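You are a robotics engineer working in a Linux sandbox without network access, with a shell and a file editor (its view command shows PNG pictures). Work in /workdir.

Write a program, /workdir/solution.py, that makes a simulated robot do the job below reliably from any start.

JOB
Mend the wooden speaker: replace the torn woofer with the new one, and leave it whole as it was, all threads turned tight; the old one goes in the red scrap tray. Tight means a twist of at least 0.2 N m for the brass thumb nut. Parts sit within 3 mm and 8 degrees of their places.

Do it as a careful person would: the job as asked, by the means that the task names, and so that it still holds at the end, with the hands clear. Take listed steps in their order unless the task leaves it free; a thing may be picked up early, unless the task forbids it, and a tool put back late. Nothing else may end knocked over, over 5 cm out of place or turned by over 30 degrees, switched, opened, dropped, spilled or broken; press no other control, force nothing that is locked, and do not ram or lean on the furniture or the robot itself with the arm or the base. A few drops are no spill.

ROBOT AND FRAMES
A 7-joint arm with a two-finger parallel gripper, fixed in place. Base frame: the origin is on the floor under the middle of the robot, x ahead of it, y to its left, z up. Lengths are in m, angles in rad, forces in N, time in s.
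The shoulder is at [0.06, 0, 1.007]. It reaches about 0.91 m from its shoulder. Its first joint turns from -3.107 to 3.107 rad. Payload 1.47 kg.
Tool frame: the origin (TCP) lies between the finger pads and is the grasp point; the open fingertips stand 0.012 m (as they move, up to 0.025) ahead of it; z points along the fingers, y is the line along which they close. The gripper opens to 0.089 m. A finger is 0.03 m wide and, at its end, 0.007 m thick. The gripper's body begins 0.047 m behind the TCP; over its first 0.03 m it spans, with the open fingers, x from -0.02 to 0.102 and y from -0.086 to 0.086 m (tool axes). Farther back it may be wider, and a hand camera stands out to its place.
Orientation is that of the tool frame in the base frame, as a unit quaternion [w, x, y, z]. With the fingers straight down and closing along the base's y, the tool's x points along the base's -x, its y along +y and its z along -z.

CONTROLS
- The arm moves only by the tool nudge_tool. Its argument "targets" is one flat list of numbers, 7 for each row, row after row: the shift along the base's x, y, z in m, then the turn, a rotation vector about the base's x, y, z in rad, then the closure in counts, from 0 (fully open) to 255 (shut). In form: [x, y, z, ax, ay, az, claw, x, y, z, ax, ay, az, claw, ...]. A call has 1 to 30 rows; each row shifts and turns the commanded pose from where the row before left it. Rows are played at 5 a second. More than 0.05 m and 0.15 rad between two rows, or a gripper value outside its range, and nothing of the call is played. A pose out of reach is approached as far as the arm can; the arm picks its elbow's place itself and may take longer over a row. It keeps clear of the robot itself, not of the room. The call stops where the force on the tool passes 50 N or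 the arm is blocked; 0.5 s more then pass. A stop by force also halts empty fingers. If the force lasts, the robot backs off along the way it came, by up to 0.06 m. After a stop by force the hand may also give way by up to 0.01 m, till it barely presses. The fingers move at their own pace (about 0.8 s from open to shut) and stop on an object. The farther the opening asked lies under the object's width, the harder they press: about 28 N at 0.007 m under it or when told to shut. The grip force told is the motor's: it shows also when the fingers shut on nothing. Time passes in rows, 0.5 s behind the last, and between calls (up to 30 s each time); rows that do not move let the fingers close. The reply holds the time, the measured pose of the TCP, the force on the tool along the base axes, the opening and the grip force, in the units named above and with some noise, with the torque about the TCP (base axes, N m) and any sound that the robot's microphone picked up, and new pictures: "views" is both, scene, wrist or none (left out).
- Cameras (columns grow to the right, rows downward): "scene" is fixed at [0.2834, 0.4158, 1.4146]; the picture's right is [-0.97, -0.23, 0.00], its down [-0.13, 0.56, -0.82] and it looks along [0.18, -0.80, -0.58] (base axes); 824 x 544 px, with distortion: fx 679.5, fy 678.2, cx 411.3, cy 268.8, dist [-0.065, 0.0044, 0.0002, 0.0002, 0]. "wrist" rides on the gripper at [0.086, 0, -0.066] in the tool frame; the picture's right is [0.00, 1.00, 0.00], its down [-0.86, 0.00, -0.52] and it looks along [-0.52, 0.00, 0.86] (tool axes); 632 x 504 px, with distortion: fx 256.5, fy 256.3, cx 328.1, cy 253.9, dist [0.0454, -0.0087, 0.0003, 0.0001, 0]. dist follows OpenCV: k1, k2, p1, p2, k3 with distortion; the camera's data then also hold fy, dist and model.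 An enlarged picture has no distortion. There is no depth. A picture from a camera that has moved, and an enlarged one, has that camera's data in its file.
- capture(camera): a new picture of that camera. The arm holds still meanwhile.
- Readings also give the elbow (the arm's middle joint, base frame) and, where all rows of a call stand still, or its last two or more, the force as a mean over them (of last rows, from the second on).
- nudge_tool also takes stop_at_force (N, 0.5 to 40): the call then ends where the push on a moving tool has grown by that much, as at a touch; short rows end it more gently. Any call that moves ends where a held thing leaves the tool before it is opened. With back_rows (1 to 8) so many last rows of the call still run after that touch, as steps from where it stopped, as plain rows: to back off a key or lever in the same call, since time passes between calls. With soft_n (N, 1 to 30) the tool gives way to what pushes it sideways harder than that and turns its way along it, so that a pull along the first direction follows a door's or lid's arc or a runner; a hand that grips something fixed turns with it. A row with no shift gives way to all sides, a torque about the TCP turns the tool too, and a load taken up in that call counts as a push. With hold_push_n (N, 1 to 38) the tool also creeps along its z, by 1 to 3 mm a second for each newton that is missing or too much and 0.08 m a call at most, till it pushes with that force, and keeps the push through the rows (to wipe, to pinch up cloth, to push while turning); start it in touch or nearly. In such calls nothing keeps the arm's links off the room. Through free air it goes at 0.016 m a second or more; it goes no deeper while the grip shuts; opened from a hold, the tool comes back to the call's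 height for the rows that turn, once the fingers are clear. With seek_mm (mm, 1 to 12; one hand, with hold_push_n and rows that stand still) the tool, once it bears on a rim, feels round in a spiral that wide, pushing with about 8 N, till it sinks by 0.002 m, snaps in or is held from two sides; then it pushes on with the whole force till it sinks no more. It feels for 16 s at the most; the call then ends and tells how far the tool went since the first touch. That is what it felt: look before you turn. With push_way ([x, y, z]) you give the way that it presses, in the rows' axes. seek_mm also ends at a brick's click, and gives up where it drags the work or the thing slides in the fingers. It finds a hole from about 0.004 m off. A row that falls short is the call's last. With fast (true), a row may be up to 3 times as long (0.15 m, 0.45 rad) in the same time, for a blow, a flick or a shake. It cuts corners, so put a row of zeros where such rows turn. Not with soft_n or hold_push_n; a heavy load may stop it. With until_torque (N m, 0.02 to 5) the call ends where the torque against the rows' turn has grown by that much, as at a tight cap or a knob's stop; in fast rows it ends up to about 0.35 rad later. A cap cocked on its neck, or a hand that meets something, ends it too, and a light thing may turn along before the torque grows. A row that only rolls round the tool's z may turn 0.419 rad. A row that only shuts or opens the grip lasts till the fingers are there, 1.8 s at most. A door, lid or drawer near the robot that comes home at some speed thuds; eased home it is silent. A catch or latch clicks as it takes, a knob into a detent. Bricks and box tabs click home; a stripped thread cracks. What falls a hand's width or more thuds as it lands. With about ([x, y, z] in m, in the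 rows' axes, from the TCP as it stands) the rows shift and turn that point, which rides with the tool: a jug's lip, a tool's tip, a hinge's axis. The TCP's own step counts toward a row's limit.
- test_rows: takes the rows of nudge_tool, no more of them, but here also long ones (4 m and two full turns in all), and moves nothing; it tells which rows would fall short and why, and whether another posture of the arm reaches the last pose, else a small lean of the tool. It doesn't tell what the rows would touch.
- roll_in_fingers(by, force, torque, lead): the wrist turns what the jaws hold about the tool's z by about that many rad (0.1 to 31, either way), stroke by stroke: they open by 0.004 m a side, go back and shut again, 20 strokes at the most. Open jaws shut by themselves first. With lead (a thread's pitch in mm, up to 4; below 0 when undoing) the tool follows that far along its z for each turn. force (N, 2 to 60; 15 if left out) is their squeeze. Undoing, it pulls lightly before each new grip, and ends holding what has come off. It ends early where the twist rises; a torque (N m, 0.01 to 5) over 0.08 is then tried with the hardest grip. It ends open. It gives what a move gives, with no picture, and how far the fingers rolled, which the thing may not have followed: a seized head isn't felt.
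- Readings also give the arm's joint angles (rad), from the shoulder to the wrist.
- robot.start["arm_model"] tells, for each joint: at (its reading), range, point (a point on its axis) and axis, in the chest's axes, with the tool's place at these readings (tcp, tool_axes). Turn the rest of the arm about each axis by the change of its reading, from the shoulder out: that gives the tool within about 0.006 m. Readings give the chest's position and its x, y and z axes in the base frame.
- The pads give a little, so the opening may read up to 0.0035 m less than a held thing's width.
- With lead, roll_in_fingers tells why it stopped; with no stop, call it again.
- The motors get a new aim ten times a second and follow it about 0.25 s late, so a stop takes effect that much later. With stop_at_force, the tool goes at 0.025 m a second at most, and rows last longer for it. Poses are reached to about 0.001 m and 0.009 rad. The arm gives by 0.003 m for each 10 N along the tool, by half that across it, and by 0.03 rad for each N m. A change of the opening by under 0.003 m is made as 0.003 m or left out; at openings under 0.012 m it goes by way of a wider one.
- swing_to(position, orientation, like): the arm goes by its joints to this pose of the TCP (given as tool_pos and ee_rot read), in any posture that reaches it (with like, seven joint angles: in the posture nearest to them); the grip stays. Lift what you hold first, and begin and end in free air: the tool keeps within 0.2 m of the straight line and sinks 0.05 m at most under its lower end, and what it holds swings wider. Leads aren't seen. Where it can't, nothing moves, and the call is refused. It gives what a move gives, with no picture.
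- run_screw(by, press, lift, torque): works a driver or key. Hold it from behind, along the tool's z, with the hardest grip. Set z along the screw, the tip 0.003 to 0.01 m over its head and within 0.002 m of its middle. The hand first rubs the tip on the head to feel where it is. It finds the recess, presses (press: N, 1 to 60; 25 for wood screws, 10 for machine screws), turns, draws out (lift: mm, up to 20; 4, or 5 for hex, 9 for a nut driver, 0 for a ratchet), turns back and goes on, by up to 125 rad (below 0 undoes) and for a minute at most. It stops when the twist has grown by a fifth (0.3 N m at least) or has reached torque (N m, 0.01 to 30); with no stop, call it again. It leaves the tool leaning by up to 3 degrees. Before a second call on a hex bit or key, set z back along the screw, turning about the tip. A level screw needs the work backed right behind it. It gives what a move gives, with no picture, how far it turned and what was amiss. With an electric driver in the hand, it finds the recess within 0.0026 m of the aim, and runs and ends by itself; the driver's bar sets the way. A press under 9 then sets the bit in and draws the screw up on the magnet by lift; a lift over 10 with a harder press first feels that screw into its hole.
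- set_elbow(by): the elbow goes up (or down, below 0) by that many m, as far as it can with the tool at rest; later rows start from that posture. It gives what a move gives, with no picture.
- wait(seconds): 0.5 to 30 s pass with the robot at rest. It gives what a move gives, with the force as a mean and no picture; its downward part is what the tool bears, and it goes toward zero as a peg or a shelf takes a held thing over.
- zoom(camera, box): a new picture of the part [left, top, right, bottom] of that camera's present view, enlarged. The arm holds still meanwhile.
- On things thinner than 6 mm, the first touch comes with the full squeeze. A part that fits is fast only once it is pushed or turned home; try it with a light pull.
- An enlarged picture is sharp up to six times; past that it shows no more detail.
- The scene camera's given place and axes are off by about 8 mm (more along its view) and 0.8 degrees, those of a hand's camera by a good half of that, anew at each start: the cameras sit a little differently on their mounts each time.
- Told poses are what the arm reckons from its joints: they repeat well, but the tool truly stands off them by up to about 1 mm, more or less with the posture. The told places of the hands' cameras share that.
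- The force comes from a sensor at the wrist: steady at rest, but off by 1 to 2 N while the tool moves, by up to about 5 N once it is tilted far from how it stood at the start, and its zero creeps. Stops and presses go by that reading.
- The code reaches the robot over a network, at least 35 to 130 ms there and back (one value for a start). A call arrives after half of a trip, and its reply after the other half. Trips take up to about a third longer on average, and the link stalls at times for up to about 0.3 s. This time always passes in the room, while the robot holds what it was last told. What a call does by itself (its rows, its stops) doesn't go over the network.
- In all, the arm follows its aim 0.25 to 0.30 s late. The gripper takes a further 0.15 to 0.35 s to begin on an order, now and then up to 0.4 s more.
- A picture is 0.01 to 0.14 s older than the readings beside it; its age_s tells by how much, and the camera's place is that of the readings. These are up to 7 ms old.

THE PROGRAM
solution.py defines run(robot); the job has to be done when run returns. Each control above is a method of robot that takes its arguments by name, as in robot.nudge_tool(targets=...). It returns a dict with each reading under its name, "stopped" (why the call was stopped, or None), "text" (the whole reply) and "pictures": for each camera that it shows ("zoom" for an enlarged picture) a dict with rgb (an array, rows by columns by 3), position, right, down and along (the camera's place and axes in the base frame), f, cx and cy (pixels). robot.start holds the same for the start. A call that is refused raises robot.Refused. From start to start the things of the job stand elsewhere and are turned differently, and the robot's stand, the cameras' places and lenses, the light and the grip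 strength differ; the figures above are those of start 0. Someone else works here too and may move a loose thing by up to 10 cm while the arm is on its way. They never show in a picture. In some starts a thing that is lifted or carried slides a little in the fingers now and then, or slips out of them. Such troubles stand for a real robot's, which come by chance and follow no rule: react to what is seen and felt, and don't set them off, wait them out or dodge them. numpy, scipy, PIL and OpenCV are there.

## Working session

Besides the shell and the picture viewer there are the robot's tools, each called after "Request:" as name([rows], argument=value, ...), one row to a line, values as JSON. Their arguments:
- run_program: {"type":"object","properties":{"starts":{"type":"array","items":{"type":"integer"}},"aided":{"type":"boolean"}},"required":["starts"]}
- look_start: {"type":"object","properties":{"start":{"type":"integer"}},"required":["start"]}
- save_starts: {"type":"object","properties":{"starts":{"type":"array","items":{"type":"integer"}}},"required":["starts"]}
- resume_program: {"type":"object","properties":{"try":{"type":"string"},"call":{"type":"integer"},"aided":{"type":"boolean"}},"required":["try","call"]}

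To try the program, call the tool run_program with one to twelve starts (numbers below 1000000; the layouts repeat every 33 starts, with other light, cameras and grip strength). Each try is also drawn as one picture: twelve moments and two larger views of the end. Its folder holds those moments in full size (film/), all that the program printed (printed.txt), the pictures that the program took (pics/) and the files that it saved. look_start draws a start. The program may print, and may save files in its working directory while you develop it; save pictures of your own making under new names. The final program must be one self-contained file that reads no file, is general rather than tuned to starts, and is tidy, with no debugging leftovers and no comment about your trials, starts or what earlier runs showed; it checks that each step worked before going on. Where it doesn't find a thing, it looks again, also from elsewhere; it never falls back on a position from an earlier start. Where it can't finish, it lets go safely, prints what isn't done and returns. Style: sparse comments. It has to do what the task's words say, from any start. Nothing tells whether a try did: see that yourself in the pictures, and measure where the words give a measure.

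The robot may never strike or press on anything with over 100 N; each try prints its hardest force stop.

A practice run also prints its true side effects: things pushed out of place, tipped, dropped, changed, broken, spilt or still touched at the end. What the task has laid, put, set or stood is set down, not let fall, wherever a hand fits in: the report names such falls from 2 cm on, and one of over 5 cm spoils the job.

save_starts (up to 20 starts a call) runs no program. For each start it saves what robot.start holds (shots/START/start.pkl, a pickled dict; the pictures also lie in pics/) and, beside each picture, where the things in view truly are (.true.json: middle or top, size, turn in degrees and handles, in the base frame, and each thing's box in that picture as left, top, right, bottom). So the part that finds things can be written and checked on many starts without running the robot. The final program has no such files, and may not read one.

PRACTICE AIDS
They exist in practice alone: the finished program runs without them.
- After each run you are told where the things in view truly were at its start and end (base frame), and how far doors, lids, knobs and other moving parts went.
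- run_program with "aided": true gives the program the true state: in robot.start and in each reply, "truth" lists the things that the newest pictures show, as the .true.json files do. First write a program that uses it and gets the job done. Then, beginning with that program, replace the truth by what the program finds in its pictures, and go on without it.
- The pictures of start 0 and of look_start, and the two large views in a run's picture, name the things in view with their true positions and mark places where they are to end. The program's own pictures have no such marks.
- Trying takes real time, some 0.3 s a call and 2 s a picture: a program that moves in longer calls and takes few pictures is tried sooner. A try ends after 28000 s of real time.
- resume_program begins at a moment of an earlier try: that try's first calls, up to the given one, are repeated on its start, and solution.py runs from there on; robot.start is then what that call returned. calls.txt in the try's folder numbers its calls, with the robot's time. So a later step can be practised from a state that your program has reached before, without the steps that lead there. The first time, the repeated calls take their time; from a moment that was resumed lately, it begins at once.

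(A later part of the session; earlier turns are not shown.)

```bash
cd /workdir && cat src/e_eye.py src/f_bench.py
```

```text
# ---------------------------------------------------------------- finding things

def colour_of(rgb):
    red, green, blue = np.moveaxis(np.asarray(rgb, float) + 4, -1, 0)
    deep_red = (red > 1.75 * green) & (red > 1.6 * blue) & (green < 1.4 * blue)
    glare = (green > 180) & (blue > 0.85 * red) | (green > 235)
    return {"deep red": deep_red,
            "red": glare | deep_red | (red > 1.25 * green) & (green < 1.08 * blue),
            "brass": glare | (green > 1.3 * blue) & (red > 0.95 * green),
            "black": glare | (red < 1.25 * green) & (green < 1.25 * blue)}


def best_of(found):
    return max([(None, 0.0), *found], key=lambda pose_and_score: pose_and_score[1])


class Eye:
    """The hand's camera: its place on the gripper, and what its pictures show."""

    def __init__(self, arm):
        self.arm = arm
        picture = arm.robot.start["pictures"]["wrist"]
        camera = frame(picture["position"])
        camera[:3, :3] = Rotation.from_matrix(
            np.stack([picture["right"], picture["down"], picture["along"]], 1)).as_matrix()
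        self.mount = inv(arm.tool) @ camera
        self.lens = View(picture, arm.tool, arm.opening, self.mount)

    def into(self, view, T=np.eye(4)):
        return inv(view.tool @ self.mount) @ T

    def look(self, points=None, margin=0.012):
        """A picture; enlarged round the given points if there are any."""
        arm, box = self.arm, None
        if points is not None:
            near = apply(self.into(arm), points)
            u = self.lens.pixels(near)
            u = u[(u[:, 0] > -999) & (near[:, 2] > 0.02)]
            if len(u):
                pad = margin * self.lens.focal[0] / np.median(near[:, 2])
                low, high = np.maximum(u.min(0) - pad, 0), np.minimum(u.max(0) + pad, self.lens.size)
                share = max(*(high - low) / self.lens.size, 0.2)
                if share < 0.75:
                    size = share * self.lens.size
                    corner = np.clip((low + high - size) / 2, 0, self.lens.size - size)
                    box = [int(v) for v in (*corner, *corner + size)]
        reply = arm.robot.zoom(camera="wrist", box=box) if box else arm.robot.capture(camera="wrist")
        keep(reply, arm, self.mount)  #dbg
        return View(next(iter(reply["pictures"].values())), arm.tool, arm.opening, self.mount)

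    def top_view(self, view, image, centre, span, cell):
        """The picture laid flat on the level of centre: grid points, values, and which are seen."""
        ticks = np.arange(-round(span / cell), round(span / cell) + 1) * cell
        grid = np.dstack([*np.meshgrid(ticks, ticks), np.zeros((len(ticks),) * 2)]) + centre
        u = view.pixels(apply(self.into(view), grid))
        return grid, view.sample(image, u), view.sample(view.clear, u) > 0

    def guesses(self, view, part, centre, span, count):
        """Likely places for the centre of a part's circles, at the height of centre."""
        radii = part.rings[1]
        distance = np.linalg.norm(apply(self.into(view), centre))
        cell = max(0.8 * distance / view.focal[0], min(radii[0] / 14, 2 * MM), span / 400)
        grid, tone, seen = self.top_view(view, view.tone, centre, span + radii[0], cell)
        edges = cv2.GaussianBlur(edge_field(tone, view.grain) * seen[..., None], (0, 0), 1.0)
        half = int(max(radii) / cell) + 2
        x, y = np.meshgrid(*[np.arange(-half, half + 1)] * 2)
        band = sum(np.maximum(0, 1 - abs(np.hypot(x, y) - r / cell)) for r in radii)
        angle = 2 * np.arctan2(y, x)
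        votes = sum(cv2.filter2D(edges[..., k], -1, band * wave(angle), borderType=cv2.BORDER_CONSTANT)
                    for k, wave in enumerate((np.cos, np.sin)))
        votes[np.linalg.norm(grid - centre, axis=2) > span] = 0
        peaks = (votes == ndimage.maximum_filter(votes, 7)) & (votes > 0)
        return grid[peaks][np.argsort(-votes[peaks])[:count]]

    def refine(self, views, shape, T, sigma, spans):
        """The pose near T that fits the pictures best; sigma: doubt in x, y, z and about them."""
        sights = [(view, shape, lambda x, C=self.into(view, T): C @ frame(x[:3], x[3:])) for view in views]
        x = fit(sights, np.zeros(6), np.maximum(sigma, 1e-6), spans)
        return T @ frame(x[:3], x[3:])

    def score(self, view, part, T):
        return float(view.match(part.shape, self.into(view, T)))

    def rating(self, views, part, T):
        """The score in several pictures; for a small part, less what it would score on the clutter beside it."""
        def best(shifts):
            shifts = frames(np.pad(shifts, ((0, 0), (0, 4))))
            return np.mean([view.match(part.shape, shifts @ self.into(view, T)).max() for view in views])

        near = best(np.mgrid[-5:6, -5:6].reshape(2, -1).T * 0.2 * MM)
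        return 1.5 * near - best(circle(0, 0, 0, 3 * MM, 32)[:, :2]) if part.wall else near

    def colours(self, view, points):
        u = view.pixels(apply(self.into(view), points))
        x, y = np.clip(u + 0.5, 0, view.size - 1).astype(int).T
        return view.rgb[y, x]

    def has_colour(self, views, part, T):
        inside = join(*[circle(0, 0, z, 0.7 * part.size[0], 16) for z in np.linspace(0, part.size[2], 3)])
        colours = colour_of([self.colours(view, apply(T, inside[:, :3])) for view in views])
        return not part.colour or colours[part.colour].mean() > 0.4

    def changes(self, old, new, part):
        """Where a picture has the part's colour and differs from an earlier one from the same place."""
        lens = np.array([[new.focal[0], 0, new.centre[0]], [0, new.focal[1], new.centre[1]], [0, 0, 1]])
        step = self.into(new, old.tool @ self.mount)
        warp = lens @ (step[:3, :3] + np.outer(step[:3, 3], (0, 0, 1 / 0.3))) @ inv(lens)
        before = cv2.warpPerspective(old.tone, warp, new.size.tolist(), borderMode=cv2.BORDER_REPLICATE)
        before *= np.median((new.tone + 0.01) / (before + 0.01), (0, 1))
        square = np.ones((3, 3), np.uint8)
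        excess = np.maximum(cv2.erode(before, square) - new.tone, new.tone - cv2.dilate(before, square))
        return (excess.max(2) > 0.05) & colour_of(new.rgb).get(part.colour, True)

    def track(self, views, part, T, sizes, pivot=None):
        """The pose and score of a part that may have left T by shifts and turns of these sizes."""
        pivot = T if pivot is None else pivot
        random, shifts = np.random.default_rng(0), np.zeros((1, 6))
        pixels = MM * views[0].focal[0] / np.linalg.norm(self.into(views[0], T)[:3, 3])
        sparse = part.shape[::1 + len(part.shape) // 150]
        for spread, blur, kept in ((1, 0.8, 60), (0.3, 0.5, 30), (0.15, 0.3, 15), (0.08, 0.2, 1)):
            shifts = np.repeat(shifts, 3000 // len(shifts), 0)
            shifts += random.uniform(-spread, spread, shifts.shape) * sizes
            poses = pivot @ frames(shifts) @ inv(pivot) @ T
            order = np.argsort(-sum(view.match(sparse, self.into(view, poses), round(blur * pixels, 1))
                                    for view in views))
            shifts = shifts[order[:kept]]
        sigma = np.ravel(np.abs(np.reshape(sizes, (2, 3)) @ (inv(pivot) @ T)[:3, :3])) / 3
        spans = np.array([2, 1, 0.6] if part.repeat else [1, 0.5]) * MM
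        stayed, shifted = (self.refine(views, part.shape, P, sigma, spans) for P in (T, poses[order[0]]))
        scores = [np.mean([self.score(view, part, P) for view in views]) for P in (stayed, shifted)]
        return (shifted, scores[1]) if scores[1] > scores[0] + 0.04 else (stayed, scores[0])

    def scan(self, views, part, middles, random):
        """The pose and score of a part that lies anyhow, with its circles' centre near one of these points."""
        if part.colour:
            middles = middles[np.all([colour_of(self.colours(view, middles))[part.colour] for view in views], 0)]
        if not len(middles):
            return None, 0.0
        size, count = part.size[0], min(20 * len(middles), 150000)
        middles = random.choice(middles, count)
        tilts = abs(random.normal(0, 0.55, count)) * (random.random(count) < 0.7)
        if part.wall:
            part = replace(part, shape=part.solid)
            tilts += random.choice([0, np.pi / 2, np.pi], count)
        turns = np.stack([random.uniform(0, 2 * np.pi, count), tilts, random.uniform(0, 2 * np.pi, count)], 1)
        poses = frames(np.hstack([middles, Rotation.from_euler("ZYZ", turns).as_rotvec()]))
        to_foot = frame(-part.middle())
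        sparse = placed(to_foot, part.shape[::1 + len(part.shape) // 50])
        pixels = views[0].focal[0] / np.linalg.norm(apply(self.into(views[0]), middles.mean(0)))
        reach = 1.5 * MM + 0.06 * size
        for kept in (3000, 1500, 600, 300, 150, 60, 30):
            scores = sum(view.nearness(sparse, self.into(view, poses), reach * pixels) for view in views)
            for view in views:
                seen = self.into(view, poses)
                facing = -(seen[:, :3, 2] * seen[:, :3, 3]).sum(1) / np.linalg.norm(seen[:, :3, 3], axis=1)
                scores *= 1 if part.wall else np.clip(5 * facing - 1, 0, 1)
            best = poses[np.argsort(-scores)[:kept]]
            poses = np.repeat(best, 4 + 12000 // kept, 0)
            steps = random.normal(0, 0.7 * reach, (len(poses), 6)) / np.repeat((1, 0.6 * size), 3)
            steps[::4, 5] *= 10
            poses = np.concatenate([best, poses @ frames(steps)])
            reach *= 0.72
        sizes = np.array([1, 1, 1, 1 / size, 1 / size, bool(part.repeat) / size]) * (MM + 0.02 * size)
        others = best[0] @ np.array([frame(turn=(np.pi, 0, 0))] if part.wall else
                                    [level(0, 0, 0, yaw) for yaw in np.arange(0.2, 6.1, 0.03)])
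        other = others[np.argmax(sum(view.match(part.shape, self.into(view, others @ to_foot), 1.0) for view in views))]
        found = [self.track(views, part, P @ to_foot, sizes, P)[0] for P in (best[0], other)]
        return best_of((T, self.rating(views, part, T)) for T in found if self.has_colour(views, part, T))

    def search(self, view, part, near, span, count=6, barred=lambda T: False):
        """The best pose, and its score, of a part standing level at the height of near."""
        middle = np.array(part.rings[0])
        yaws = np.arange(0, part.repeat, 0.03) if part.repeat else [0.0]
        centre = np.array([*near[:2], near[2] + middle[2]])
        best = None, 0.0
        for place in self.guesses(view, part, centre, span + middle[0], count):
            poses = np.array([level(*place, yaw) @ frame(-middle) for yaw in yaws])
            T = poses[np.argmax(view.match(part.shape, self.into(view, poses), 1.0))]
            if barred(T):
                continue
            size = min(part.size[0] / 4, 3 * MM)
            T = self.refine([view], part.shape, T, (4 * MM, 4 * MM, 2 * MM, 0, 0, 0.05 * bool(part.repeat)),
                            (size, size / 2, size / 3))
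            score = self.score(view, part, T)
            if score > best[1]:
                best = T, score
        return best

    def search_tray(self, view, tray, near, span):
        centre = np.array([*near[:2], TABLE + tray.rings[0][2]])
        grid, rgb, seen = self.top_view(view, view.rgb, centre, span + 0.12, 2 * MM)
        labels, count = ndimage.label(ndimage.binary_closing(colour_of(rgb)["deep red"] & seen, iterations=2))
        sizes = np.bincount(labels.ravel(), minlength=count + 1) * (2 * MM) ** 2
        best = None, 0.0
        for label in np.flatnonzero(sizes[1:] > 0.008) + 1:
            middle, (a, b), angle = cv2.minAreaRect(grid[labels == label][:, :2].astype(np.float32))
            if abs(max(a, b) - 2 * tray.size[0]) > 0.03 or abs(min(a, b) - 2 * tray.size[1]) > 0.03:
                continue
            T = level(*middle, TABLE, np.radians(angle + 90 * (b > a)))
            T = self.refine([view], tray.shape, T, (0.01, 0.01, 2 * MM, 0, 0, 0.1), (8 * MM, 4 * MM, 2 * MM))
            score = self.score(view, tray, T)
            if score > best[1]:
                best = T, score
        return best

    def calibrate(self, shape, sightings):
        """Finds the camera's true place on the hand, and a thing's pose, from several views of it."""
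        corners = np.array([(0.1 * a, 0.07 * b, 0.1) for a in SIDES for b in SIDES])
        seen = [apply(self.into(view, T), corners) for view, T in sightings]
        first = sightings[0][1]
        start = np.array([0] * 6 + [*first[:2, 3], TABLE, yaw_of(first)])
        sigma = np.array([0.01] * 3 + [0.015] * 3 + [0.03, 0.03, 0.2 * MM, 0.1])

        def pose(view):
            return lambda x: inv(view.tool @ self.mount @ frame(x[:3], x[3:6])) @ level(*x[6:])

        def misses(x):
            apart = [apply(pose(view)(x), corners) - points for (view, _), points in zip(sightings, seen)]
            return np.concatenate([np.ravel(apart) / MM, (x - start) / sigma])

        x = least_squares(misses, start, x_scale=sigma, loss="soft_l1").x
        log('calib0', x * 1000, np.abs(misses(x)[:-10]).max())  #dbg
        x = fit([(view, shape, pose(view)) for view, _ in sightings], x, sigma, np.array([2, 1, 0.7, 0.7]) * MM)
        log('calib1', x * 1000)  #dbg
        self.mount = self.mount @ frame(x[:3], x[3:6])
        return level(*x[6:])


# ---------------------------------------------------------------- room on the benches

CELL = 5 * MM
HAND_BODY = (-0.04, 0.13, 0.072)
GREEN_MAT = (-0.333, -0.13)
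MARGINS = (0.02, 0.012, 0.006)


def covers(T, points, back, front, side):
    local = apply(inv(level(*T[:3, 3], yaw_of(T))), points)
    return (local[..., 0] > back) & (local[..., 0] < front) & (abs(local[..., 1]) < side)


def footprint(part, T, points, margin):
    return covers(T, points, -part.size[0] - margin, part.size[0] + margin, part.size[1] + margin)


def hand_points(opening):
    """Points on the fingers, the gripper's body and the wrist, in the tool frame."""
    finger = ((0, 0.025), (0.004, 0.025), (0.008, 0.025), (0.011, 0), (0.02, -0.015), (0.034, -0.035))
    return np.array([*[(x, side * (opening / 2 + y), z) for x in np.linspace(-0.015, 0.015, 7)
                       for y, z in finger for side in SIDES],
                     *[(x, y, -0.047) for x in np.linspace(-0.038, 0.115, 9) for y in np.linspace(-0.07, 0.07, 8)],
                     *join(*[circle(0, 0, z, 0.048, 12) for z in (-0.09, -0.13, -0.17, -0.21, -0.25, -0.29)])[:, :3],
                     *product((-0.07, 0), np.linspace(-0.13, 0.13, 9), (-0.2, -0.23, -0.26, -0.29))])


def spread(image):
    """By how much the values differ round each cell."""
    square = np.ones((3, 3), np.uint8)
    return (cv2.dilate(image, square) - cv2.erode(image, square)).max(2)


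def looks_bare(tone, clear, wood):
    """The cells that have the bench's colour, or lie in light or shade with no edge between."""
    hue = -np.diff(tone)
    off = np.minimum(*[np.linalg.norm(hue - known, axis=2) for known in (wood, wood + GREEN_MAT)])
    plain = clear & (off < 0.07) & (tone.max(2) < np.log(250))
    smooth = ndimage.binary_opening(clear & (off < 0.25) & (spread(tone) < 0.17) & (spread(hue) < 0.07), iterations=2)
    return plain | ndimage.binary_propagation(ndimage.binary_erosion(plain & smooth, iterations=3), mask=smooth)


def hull(cells, shape):
    inside = np.zeros(shape, np.uint8)
    if len(cells):
        cv2.fillConvexPoly(inside, cv2.convexHull(cells[:, ::-1].astype(np.int32)), 1)
    return inside > 0


class Bench:
    """A map of the bare bench top, and of how high the rest may stand."""

    def __init__(self, eye, views, cabinet, tray, things):
        self.eye, self.cabinet, self.tray, self.things = eye, cabinet, tray, things
        tones, seen = [], []
        for view in views:
            self.grid, rgb, clear = eye.top_view(view, cv2.GaussianBlur(view.rgb, (0, 0), 1.2),
                                                 np.array([*SHOULDER[:2], TABLE]), 0.95, CELL)
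            tones.append(np.log(rgb + np.float32(4)))
            seen.append(clear)
        tones, seen = np.array(tones), np.array(seen)
        around = footprint(tray, tray.pose, self.grid, 0.05) & ~footprint(tray, tray.pose, self.grid, 0.015)
        wood = np.median(-np.diff(tones[seen & around]), 0)
        votes = sum(looks_bare(tone, clear, wood) * 1 for tone, clear in zip(tones, seen))
        labels, _ = ndimage.label(ndimage.binary_opening(votes > 0.45 * seen.sum(0), iterations=2))
        self.bare = (labels > 0) & (np.bincount(labels.ravel())[labels] * CELL ** 2 > 0.008)
        cells = np.argwhere(self.bare)
        self.top = hull(cells, self.bare.shape)
        self.brink = np.exp(-ndimage.distance_transform_edt(self.top) * CELL / 0.07)

        behind = hull(np.vstack([cells, 4 * cells - 3 * (len(self.bare) // 2)]), self.bare.shape)
        self.heights = 0.3 * ndimage.binary_opening(behind & ~self.bare & seen.any(0), iterations=2)
        self.heights[self.occupied(None, 0.04)] = 0

    def cells(self, points):
        index = np.round((points[..., :2] - self.grid[0, 0, :2]) / CELL).astype(int)
        return tuple(np.moveaxis(np.clip(index, 0, len(self.grid) - 1), -1, 0)[::-1])

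    def occupied(self, without, margin):
        return np.any([footprint(thing, thing.pose, self.grid, margin)
                       for thing in self.things if thing is not without], 0)

    def relief(self, without):
        """Heights with each thing taken as a block."""
        heights = self.heights.copy()
        for thing in self.things:
            if thing is not without:
                here = footprint(thing, thing.pose, self.grid, 0.005)
                heights[here] = np.maximum(heights[here], thing.size[2])
        return heights

    def terrain(self, without):
        """The height over the floor of the known things' surfaces, in more detail."""
        cabinet, tray = self.cabinet, self.tray
        heights = TABLE + TRAY_FLOOR * footprint(tray, tray.pose, self.grid, 0)
        heights[footprint(cabinet, cabinet.pose, self.grid, 0.002)] = TABLE + 0.082
        heights[np.linalg.norm(self.grid - apply(cabinet.pose, (BORE, 0, 0)), axis=2) < 0.036] = TABLE + 0.066
        tops = [placed(cabinet.pose, circle(x, side * y, z, r, 8)) for x, y, z, r in PEGS for side in SIDES]
        for thing in self.things:
            if thing is not without:
                knob = [circle(*thing.grip[:2], thing.size[2], share * thing.width, 16) for share in (0.15, 0.45)]
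                tops.append(placed(thing.pose, join(thing.shape, *knob) if thing.width else thing.shape))
        tops = join(*tops)
        np.maximum.at(heights, self.cells(tops), tops[:, 2])
        return heights

    def clash(self, tools, opening, part):
        """For each tool pose: by how many mm the hand is in known things, plus a price for unknown ones."""
        points = hand_points(opening) @ np.swapaxes(tools[:, :3, :3], 1, 2) + tools[:, None, :3, 3]
        cells, z = self.cells(points), points[..., 2] - MM
        unknown = TABLE + self.heights[cells] > np.maximum(z, TABLE)
        return np.maximum(self.terrain(part)[cells] - z, 0).max(1) / MM + 2 * unknown.any(1) + 10 * unknown.mean(1)

    def headroom(self, tools, part, hold):
        """For each tool pose: by how much it can be lowered with the hand and what it holds well clear of things."""
        points = np.vstack([hand_points(part.width), apply(hold, part.solid[:, :3])])
        points = points @ np.swapaxes(tools[:, :3, :3], 1, 2) + tools[:, None, :3, 3]
        relief = ndimage.maximum_filter(self.relief(part), 11)
        return (points[..., 2] - TABLE - relief[self.cells(points)]).min(1) - 0.022

    def bar(self, part, T):
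        self.bare &= ~footprint(part, T, self.grid, 0.02)

    def crowding(self, tool, part):
        """The area under the gripper's body on which something may stand too high."""
        high = TABLE + self.relief(part) > tool[2, 3] + 0.043
        return (covers(tool, self.grid, *HAND_BODY) & high).sum() * CELL ** 2

    def find_spot(self, part, grip, near, margin):
        """A pose for a part on bare bench, with room for the hand, and a way to it clear of the bench's edge."""
        busy = ~self.bare | self.occupied(part, 0.012)
        for other in self.things:
            if other is not part and other.spot is not None:
                busy |= footprint(other, other.spot, self.grid, 0.012)
        high = self.relief(part) > grip[2, 3] + 0.043
        half, spots = len(self.grid) // 2, []
        patch = self.grid[half - 45:half + 46, half - 45:half + 46] - self.grid[half, half]
        for yaw in np.arange(0, 2 * np.pi, np.pi / 18):
            T = level(0, 0, 0, yaw)
            base = footprint(part, T, patch, margin) | covers(T @ grip, patch, -0.018 - margin, 0.018 + margin,
                                                              part.opening / 2 + 0.012 + margin)
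            blocked = sum(cv2.filter2D(np.float32(area), -1, np.float32(kernel))
                          for area, kernel in ((busy, base), (high, covers(T @ grip, patch, *HAND_BODY))))
            places = self.grid[(blocked < 0.5) & (radius(self.grid) < 0.69)]
            spots.append(frames(np.hstack([places, 0 * places])) @ T)
        spots = np.concatenate(spots)
        spots = spots[workable(spots @ grip, 0.1)]
        if not len(spots):
            return None
        roll, way = roll_of(spots @ grip), spots[:, :3, 3] - near[:3, 3]
        brink = np.mean([self.brink[self.cells(near[:3, 3] + share * way)] for share in (0.15, 0.3, 0.6, 1, 1)], 0)
        cost = (np.linalg.norm(way[:, :2], axis=1) + (2.0 if part.wall else 0.5) * brink
                + 0.03 * abs(roll - roll_of(near)) + 0.5 * tilt_of(grip) ** 2 * abs(roll))
        best = np.argsort(cost)[:8000]
        clash = self.clash(raised(spots[best] @ grip, 2 * MM), part.opening, part)
        return spots[best[np.argmin(cost[best] + 0.3 * clash)]]

    def hidden(self, points, tool):
        """Which points lie behind the cabinet for the camera."""
        camera, cabinet = (tool @ self.eye.mount)[:3, 3], self.cabinet
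        share = (TABLE + 0.08 - points[..., 2:]) / (camera[2] - points[..., 2:])
        behind = [footprint(cabinet, cabinet.pose, points + k * share * (camera - points), 0) for k in (0.5, 1)]
        return (share[..., 0] > 0) & (behind[0] | behind[1])

    def chances(self, part, comparisons):
        """For each cell, how likely it is that a lost part lies there, going by what has changed in pictures."""
        points = np.dstack([self.grid[..., :2], self.terrain(part) + part.size[2] / 2])
        hits, looks = 0.15, 0.5
        for old, poses, new in comparisons:
            u = new.pixels(apply(self.eye.into(new), points))
            seen = (new.sample(new.clear & old.clear, u) > 0) & ~self.hidden(points, new.tool)
            for thing, then in zip(self.things, poses):
                if thing is not part and np.linalg.norm((then - thing.pose)[:3, 3]) > 5 * MM:
                    for T in (then, thing.pose):
                        seen &= ~footprint(thing, T, self.grid, 0.005 + 0.6 * thing.size[2])
            changed = new.sample(cv2.blur(np.float32(self.eye.changes(old, new, part)), (3, 3)), u) * seen
            patches = ndimage.maximum_filter(ndimage.uniform_filter(changed, round(2 * part.size[1] / CELL)), 3)
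            hits, looks = hits + np.minimum(1, 2.5 * patches) * seen, looks + seen
        return hits / looks * (self.top | self.occupied(part, 0)) * (radius(self.grid) < 0.97)

    def taken(self, part, points):
        """Which points lie in round things of the part's size, that must not be taken for it."""
        twins = [apply(other.pose, (0, 0, other.size[2] - 0.008)) for other in self.things
                 if other is not part and other.has_knob() and (part.wall or other.size == part.size)]
        if part.wall:
            twins += [apply(self.cabinet.pose, (x, side * y, z - 0.006)) for x, y, z, _ in PEGS[:2] for side in SIDES]
        reach = 0.009 if part.wall else 0.05
        return sum((np.linalg.norm(points - twin, axis=-1) < reach for twin in twins), np.zeros(points.shape[:-1])) > 0

    def resting_places(self, part, place, span, random):
        """Random points round a place at which a part's middle could be."""
        points = random.uniform((-span, -span, 0.003), (span, span, 0.16), (600000, 3)) + (*place[:2], TABLE)
        if part.wall:
            points = points[points[:, 2] < TABLE + self.relief(part)[self.cells(points)] + 0.02]
        else:
            points[::4, 2] = TABLE + part.middle()[2]
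        points = points[points[:, 2] > self.terrain(part)[self.cells(points)] - 0.016]
        return points[~self.taken(part, points)]
```

```bash
cd /workdir && sed -n 1,400p src/g_job.py
```

```text
# ---------------------------------------------------------------- the job

FOUND = 0.42
SEEN = 0.27
ROLL_STEP = 0.415
ROLL_STOP = 2.85
THREAD_TURNS = 6.3
TWIST = 0.32
LEANS = (-0.3, 1.15)        # how far the hand can lean as it puts a small part down
SLACK = 0.012
GIVE = 0.8 * MM             # how far the arm may yield to each newton


class Job:
    def __init__(self, robot):
        self.arm = Arm(robot)
        self.eye = Eye(self.arm)
        self.cabinet, self.tray = cabinet_part(), tray_part()
        self.torn, self.woofer = woofer_part("torn woofer"), woofer_part("new woofer")
        self.ring, self.guard = ring_part(), guard_part()
        self.nuts = [nut_part(side) for side in SIDES]
        self.caps = [cap_part("red", -1), cap_part("black", 1)]
        self.fitted = [self.torn, self.ring, *self.nuts, *self.caps, self.guard]
        self.things = [self.cabinet, self.tray, self.woofer, *self.fitted]
        self.bench = None
        self.held = self.hold = self.astray = None
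        self.width = self.opening = 0.0
        self.memories, self.tried, self.decoys = [], [], []
        self.random = np.random.default_rng(0)

    def steps(self):
        # Both nuts go on before either is tightened, or the ring tips up and jams.
        return [(self.survey, self.cabinet),
                *[(self.take_off, part) for part in (self.guard, *self.caps, *self.nuts, self.ring)],
                (self.scrap, self.torn),
                *[(self.put_on, part) for part in (self.woofer, self.ring, *self.nuts)],
                *[(self.tighten, nut) for nut in (self.nuts[1], *self.nuts)],
                *[(self.put_on, part) for part in (*self.caps, self.guard)]]

    def attempt(self, step, part):
        for tries in range(8):
            try:
                if tries:
                    self.recover(part, tries > 2)
                return step(part)
            except Retry as trouble:
                log('RETRY', trouble, brief(self.arm))  #dbg
                print(f"{trouble}; trying again")
        raise Unfinished("one step went wrong time after time")

    def recover(self, part, move):
        safe = self.holding() and part not in self.fitted and not self.astray
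        self.astray = None if safe or part is self.cabinet else self.held or self.astray or part
        self.empty_hand()
        if self.bench:
            self.locate(self.cabinet)
        if self.astray:
            self.retrieve(self.astray, move)
        self.astray = None

    def empty_hand(self):
        part = self.held
        if self.holding() and part not in self.fitted:
            self.arm.rise(part.mesh + 0.01, 4 * MM, stop_at_force=12)
            self.lay_aside(part)
        elif part:
            self.let_go()

    def withdraw(self):
        for _ in range(2):
            try:
                self.empty_hand()
            except (Retry, Unfinished):
                pass
        if self.held:
            self.lower(moved_to(self.arm.tool, (*self.arm.tool[:2, 3], TABLE + self.held.grip[2])), 4)
            self.let_go()
        self.arm.rise(max(0.0, TABLE + 0.26 - self.arm.height), 0.04)

    # ------------------------------------------------------------ getting about

    def cruise(self):
        """A height of the TCP at which the hand and what it holds pass over the speaker."""
        tallest = 0.14 if self.guard in self.fitted else self.cabinet.size[2]
        if self.astray:
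            tallest += 1.2 * self.astray.size[0]
        if not self.held:
            return TABLE + tallest + 0.047
        return TABLE + tallest + self.held.grip[2] + (0.012 if self.held.wall else 0.02)

    def go(self, T):
        """Travels to T; a small part, which would roll far if it fell, is carried low."""
        part = self.held
        headroom = (lambda tools: self.bench.headroom(tools, part, self.hold)) if part and part.wall else None
        if not self.arm.travel(T, self.cruise(), 0.02 if part else 0.038, headroom):
            raise Retry("the hand was stopped on its way")

    def lower(self, T, force):
        """Straight down until the hand bears on something; tells how far above T that was."""
        arm, near, aim = self.arm, raised(T, 5 * MM), raised(T, -4 * MM - force * GIVE)
        if arm.height < near[2, 3] + MM or arm.move(near, 3 * MM, stop_at_force=force):
            if arm.move(aim, 1.5 * MM, stop_at_force=force):
                arm.rise(arm.height - aim[2, 3])
        log('lower', force, (arm.tool[:3, 3] - T[:3, 3]) * 1000, brief(arm))  #dbg
        return arm.height - T[2, 3]

    def viewpoint(self, place, size, yaw=None):
        T = hand((*place[:2], self.cruise()), bearing(place) if yaw is None else yaw)
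        T = T @ frame((0.45 * min(size, 0.12) - 0.055, 0, 0))
        if workable(T, 0):
            return T
        if radius(place) < 0.5:
            return hand(polar(max(radius(place), 0.33), bearing(place), self.cruise()), bearing(place))
        return within_reach(hand(polar(radius(place) - 0.12, bearing(place), self.cruise() + 0.03),
                                 bearing(place), 0.6))

    def look_at(self, part, margin=0.015):
        return self.eye.look(apply(part.pose, part.shape[:, :3]), margin)

    def look_round(self, place, size):
        """Three pictures of a place, from different sides."""
        tools = [within_reach(self.viewpoint(place, size, bearing(place) + turn) @ frame((x, y, 0)))
                 for turn in (0, 1.4, -1.4, 2.5, -2.5) for x, y in ((-0.01, 0.08), (-0.01, -0.08), (0.06, 0), (0, 0))]
        views = []
        for T in sorted(tools, key=lambda T: bool(self.bench.hidden(place, T))):
            far = all(gap(T @ self.eye.mount, view.tool @ self.eye.mount) > 0.05 for view in views)
            if len(views) < 3 and far and radius(T[:3, 3]) > 0.31:
                self.go(T)
                self.arm.rest()
                views.append(self.eye.look(circle(*place, size, 12)[:, :3], 0.4 * size))
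        return views

    def remember(self, view):
        """Keeps a picture, and where things stood in it, to compare with later."""
        self.memories.append((view, [thing.pose for thing in self.things]))

    def revisit(self, view):
        self.arm.set_claw(view.opening)
        self.go(view.tool)
        self.arm.settle(view.tool, MM)
        return self.eye.look()

    # ------------------------------------------------------------ the cabinet

    def seat(self, part):
        return self.cabinet.pose @ part.seat

    def place_cabinet(self, T):
        self.cabinet.pose = level(*T[:2, 3], TABLE, yaw_of(T))
        for part in self.fitted:
            part.pose = self.seat(part) @ part.off

    def set_on_cabinet(self, part, T):
        part.pose, part.off = T, inv(self.seat(part)) @ T
        if part not in self.fitted:
            self.fitted.append(part)

    def bore(self):
        filled = self.torn in self.fitted or self.woofer in self.fitted
        return circle(BORE, 0, 0.0843, 0.04, 60) if filled else circle(BORE, 0, 0.082, 0.0468, 60)

    def speaker(self):
        """The cabinet with what is on it, as one thing to look for."""
        shapes = [self.cabinet.shape]
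        if self.ring in self.fitted:
            shapes += [circle(BORE, 0, 0.098, r, 70) for r in self.ring.rings[1]]
        else:
            shapes.append(self.bore())
        if self.guard in self.fitted:
            shapes.append(circle(0, 0, 0.14, 0.011, 36))
        return replace(self.cabinet, shape=join(*shapes))

    def marks(self):
        """The sharp edges by which the cabinet's place is measured."""
        shapes = [circle(*TWEETER, 0.026, 48), circle(*TWEETER, 0.0123, 20), self.bore()]
        shapes += [circle(a * 0.107, b * 0.072, 0.092, 0.0032, 10) for a in SIDES for b in SIDES
                   if self.guard not in self.fitted]
        for nut in self.nuts:
            x, y, z = nut.seat[:3, 3]
            bare = join(rod((x, y, z + 0.002), (x, y, 0.111), 8, 0.003), circle(x, y, 0.113, 0.002, 10))
            shapes.append(placed(nut.seat @ nut.off, nut.shape) if nut in self.fitted else bare)
        return join(*shapes)

    def measure_cabinet(self, view, T):
        return self.eye.refine([view], self.marks(), T, (MM, MM, 0.3 * MM, 0, 0, 0.01), np.array([1.5, 0.8, 0.6]) * MM)

    # ------------------------------------------------------------ finding

    def sweep(self, bearings, reach=0.43):
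        views = []
        for angle in sorted(set(np.clip(bearings, -SWEEP_LIMIT, SWEEP_LIMIT)),
                            reverse=bool(bearing(self.arm.tool[:3, 3]) > np.mean(bearings))):
            self.go(hand(polar(reach, angle, TABLE + 0.34), angle, 0.72))
            views.append(self.eye.look())
        return views

    def search(self, view, part, near, span):
        """A part's best pose and score on the bench, away from the things that it could be taken for."""
        if part is self.tray:
            return self.eye.search_tray(view, part, near, span)
        if part is self.cabinet:
            return self.eye.search(view, self.speaker(), near, span)
        others = [other for other in self.things if other is not part and other.pose is not None
                  and (other is self.cabinet or other.size == part.size)]
        return self.eye.search(view, part, near, span, count=6 if part.repeat else 20, barred=lambda T: any(
            footprint(other, other.pose, T[:3, 3], 0) for other in others))

    def spot_in(self, views, part, errors=(0,)):
        T, score = best_of(self.search(view, part, polar(0.6, bearing(view.tool[:3, 3]), TABLE + dz), 0.45)
                           for view in views for dz in errors)
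        log('spot_in', part.name, pp(T), round(score, 2))  #dbg
        return level(*T[:2, 3], TABLE, yaw_of(T)) if score > FOUND else None

    def survey(self, cabinet):
        arm, scene = self.arm, self.arm.robot.start["pictures"]["scene"]
        eye, way = np.array(scene["position"]), np.array(scene["along"])
        middle, here = bearing(eye + way * (TABLE - eye[2]) / way[2]), bearing(arm.tool[:3, 3])
        arm.rise(max(0.0, TABLE + 0.3 - arm.height))
        arm.swing(hand(polar(0.43, here, TABLE + 0.34), here, 0.72))
        views, missing, measured = [], "the speaker", False
        for offsets, reach in (((-1, -0.5, 0, 0.5, 1), 0.43), ((-1.45, -0.25, 0.75, 1.45), 0.38),
                               ((-2, -0.75, 0.25, 1.25, 2), 0.5)):
            views += self.sweep(middle + np.array(offsets), reach)
            if not measured:
                cabinet.pose = self.spot_in(views, cabinet, np.arange(-2, 3) * 5 * MM)
                measured = cabinet.pose is not None and self.calibrate()
            if not measured:
                continue
            for view in views:
                view.mask(self.eye.mount)
            self.tray.pose, self.woofer.pose = self.spot_in(views, self.tray), self.spot_in(views, self.woofer)
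            if self.tray.pose is None or self.woofer.pose is None:
                missing = "the scrap tray" if self.tray.pose is None else "the new woofer"
                continue
            self.bench = Bench(self.eye, views, cabinet, self.tray, self.things)
            if any(self.plan_spots(margin) for margin in (MARGINS[:1] if len(views) <= 5 else MARGINS)):
                for view in views:
                    self.remember(view)
                return
            missing = "room to lay the parts aside"
        raise Unfinished(missing + " was not found")

    def calibrate(self):
        speaker, sightings = self.speaker(), []
        for k, roll in enumerate((-0.8, -2.3, 2.3, 0.8)):
            place = speaker.pose[:3, 3]
            T = hand((*place[:2], TABLE + 0.215), bearing(place) - roll) @ frame((0, 0.035 * (-1) ** k, 0))
            self.go(within_reach(T))
            self.arm.rest()
            view = self.look_at(speaker, 0.02)
            T, score = best_of(self.eye.search(view, speaker, place + (0, 0, dz), 0.13)
                               for dz in np.arange(-4, 5) * 4 * MM)
            log('calib view', pp(T), round(score, 2), self.arm.joints)  #dbg
            if score > FOUND:
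                T = self.eye.refine([view], speaker.shape, T, [5 * MM] * 3 + [0.01] * 3, np.array([3, 2, 1]) * MM)
                speaker.pose = level(*T[:2, 3], TABLE, yaw_of(T))
                sightings = [(v, P) for v, P in sightings if gap(P, T) < 0.04] + [(view, T)]
        if len(sightings) < 3:
            return False
        shape = join(self.marks(), placed(self.guard.seat, self.guard.shape),
                     *[circle(BORE, 0, 0.098, r, 70) for r in self.ring.rings[1]])
        self.place_cabinet(self.eye.calibrate(shape, sightings))
        for view, _ in sightings:  #dbg
            log('residual', diff(self.cabinet.pose, self.measure_cabinet(view, self.cabinet.pose)))  #dbg
        return True

    def locate(self, part, yaw=None):
        """Looks closely at a thing that stands on the bench, and hunts for it if it has gone."""
        for misses in range(8):
            self.go(self.viewpoint(part.pose[:3, 3], part.size[0], yaw))
            self.arm.rest()
            view, old = self.look_at(part, 0.02), part.pose
            T, score = self.search(view, part, (*old[:2, 3], TABLE), 0.025)
            log('locate', part.name, pp(T), round(score, 2), diff(old, T), truth(part, T))  #dbg
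            if score < (SEEN if part.wall else FOUND):
                if part.width:
                    raise Retry(f"the {part.name} is not where it was")
                self.hunt(part, misses)
                continue
            T = level(*T[:2, 3], TABLE, yaw_of(T))
            if part is self.cabinet:
                T = self.measure_cabinet(view, T)
                log('   cabinet', diff(old, T))  #dbg
                if apart(part, old, T) > MM:
                    self.place_cabinet(T)
            else:
                part.pose = min(part.alike(T), key=lambda P: abs(wrap(yaw_of(P) - yaw_of(old))))
            if gap(old, T) < (3 * MM if part is self.cabinet else 0.012):
                if not self.astray:
                    self.remember(self.eye.look())
                return
        raise Unfinished(f"the {part.name} was not found")

    def hunt(self, part, round_):
        """Searches the bench round the place where a thing was last seen, from several sides."""
        place = part.pose[:3, 3]
        for out, side in ((0, 0), (0, 0.14), (0, -0.14), (-0.14, 0), (0.14, 0))[round_ % 3:]:
            r, angle = radius(place) + out, bearing(place) + side / radius(place)
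            self.go(within_reach(hand(polar(max(r - 0.14, 0.32), angle, TABLE + 0.2 + part.size[0]), angle, 0.45)))
            self.arm.rest()
            T, score = self.search(self.eye.look(), part, polar(r, angle, TABLE), 0.17)
            log('hunt', part.name, pp(T), round(score, 2), truth(part, T))  #dbg
            if score > FOUND:
                part.pose = level(*T[:2, 3], TABLE, yaw_of(T))
                if part is self.cabinet:
                    self.place_cabinet(T)
                return
        raise Unfinished(f"the {part.name} was not found")

    # ------------------------------------------------------------ room for the parts

    def plan_spots(self, margin):
        """Sets room aside for each part that will have to stand on the bench."""
        parts = [self.guard, self.ring, self.woofer, *self.nuts, *self.caps]
        for part in parts:
            part.spot = None
        for part in parts:
            grip = self.choose_grip(part)[0] if part is self.woofer else self.seat_grip(part)
            if part is not self.woofer or grip is not None and tilt_of(grip) > 0.01:
                part.spot = self.bench.find_spot(part, grip, self.seat(part) @ grip, margin)
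                log('spot', part.name, pp(part.spot), margin)  #dbg
                if part.spot is None:
                    return False
        return True

    def lay_aside(self, part, upright=True):
        near = self.seat(part) @ inv(self.hold) if upright else self.arm.tool
        spots = (self.bench.find_spot(part, inv(self.hold), near, margin) for margin in MARGINS)
        spot = next((spot for spot in spots if spot is not None), None)
        if spot is None:
            raise Unfinished(f"there is no room to put the {part.name} down")
        log('aside', part.name, pp(spot), pp(spot @ inv(self.hold)), round(float(roll_of(spot @ inv(self.hold))), 2))  #dbg
        try:
            self.set_down(spot, upright)
        except Retry:
            if self.holding():
                self.bench.bar(part, spot)
            raise
        part.spot = None

    # ------------------------------------------------------------ gripping

    def seat_grip(self, part):
        for grip in part.grips():
            if workable(self.seat(part) @ grip, part.mesh + 0.02):
                return grip
        raise Unfinished(f"the place of the {part.name} is out of reach")

    def choose_grip(self, part, goals=(), lift=0.03):
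        """A grip, the pose to take the part in and the goal for it, with the most room for the hand."""
        seated = part in self.fitted
        options, least = [], None
        for rank, grip in enumerate(part.grips()):
            if least is not None and tilt_of(grip) > least + 0.01:
                break
            for goal in [T for T in goals if workable(T @ grip, lift)] if goals else [None]:
                for pose in [part.pose] if seated else part.alike(part.pose):
                    if workable(pose @ grip, 0.03 + part.mesh * seated):
                        least = tilt_of(grip)
                        ends = [T @ grip for T in (pose, goal) if T is not None]
                        cost = 0.1 * rank + 0.05 * abs(roll_of(ends[0]) - roll_of(ends[-1]))
                        cost += 2000 * sum(self.bench.crowding(T, part) for T in ends)
                        options.append((cost, grip, pose, goal))
        return min(options, key=lambda option: option[0])[1:] if options else (None, None, None)

    def holding(self):
        return self.held is not None and -0.005 < self.arm.opening - self.width < 0.004

    def grasp(self, part, grip):
        arm = self.arm
        arm.set_claw(part.opening)
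        self.go(raised(part.pose @ grip, 0.03))
        arm.settle(raised(part.pose @ grip, 0.03), 0.8 * MM)
        view = self.look_at(part)
        T, score = self.eye.track([view], part, part.pose, (5 * MM, 5 * MM, 0.3 * MM, 0, 0, 0.05 * bool(part.repeat)))
        log('last look', part.name, diff(part.pose, T), round(score, 2), truth(part, T))  #dbg
        if score < SEEN or gap(T, part.pose) > 4 * MM:
            raise Retry(f"the {part.name} is not where it was")
        if part not in self.fitted:
            part.pose = moved_to(T, (*T[:2, 3], part.pose[2, 3]))
        arm.settle(raised(part.pose @ grip, 0.03), 0.8 * MM)
        self.close_on(part, part.pose @ grip, part.width)

    def close_on(self, part, tool, width):
        arm, start = self.arm, self.arm.tool
        self.width, self.opening = width, arm.opening
        if not arm.move(tool, 4 * MM, stop_at_force=5):
            arm.move(start, 0.01)
            raise Retry(f"the fingers met something over the {part.name}")
        arm.settle(tool, 0.6 * MM)
        arm.grip(0)
        self.held, self.hold = part, inv(arm.tool) @ part.pose
        log('grasp', part.name, diff(tool, arm.tool), round(tilt_of(tool), 2), brief(arm))  #dbg
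        if not self.holding():
            raise Retry(f"the fingers missed the {part.name}")
        if part not in self.fitted:
            centre = (0, 0, part.size[2] / 2) if part.wall else part.grip
            self.hold = frame((0, -apply(self.hold, centre)[1], 0)) @ self.hold
```

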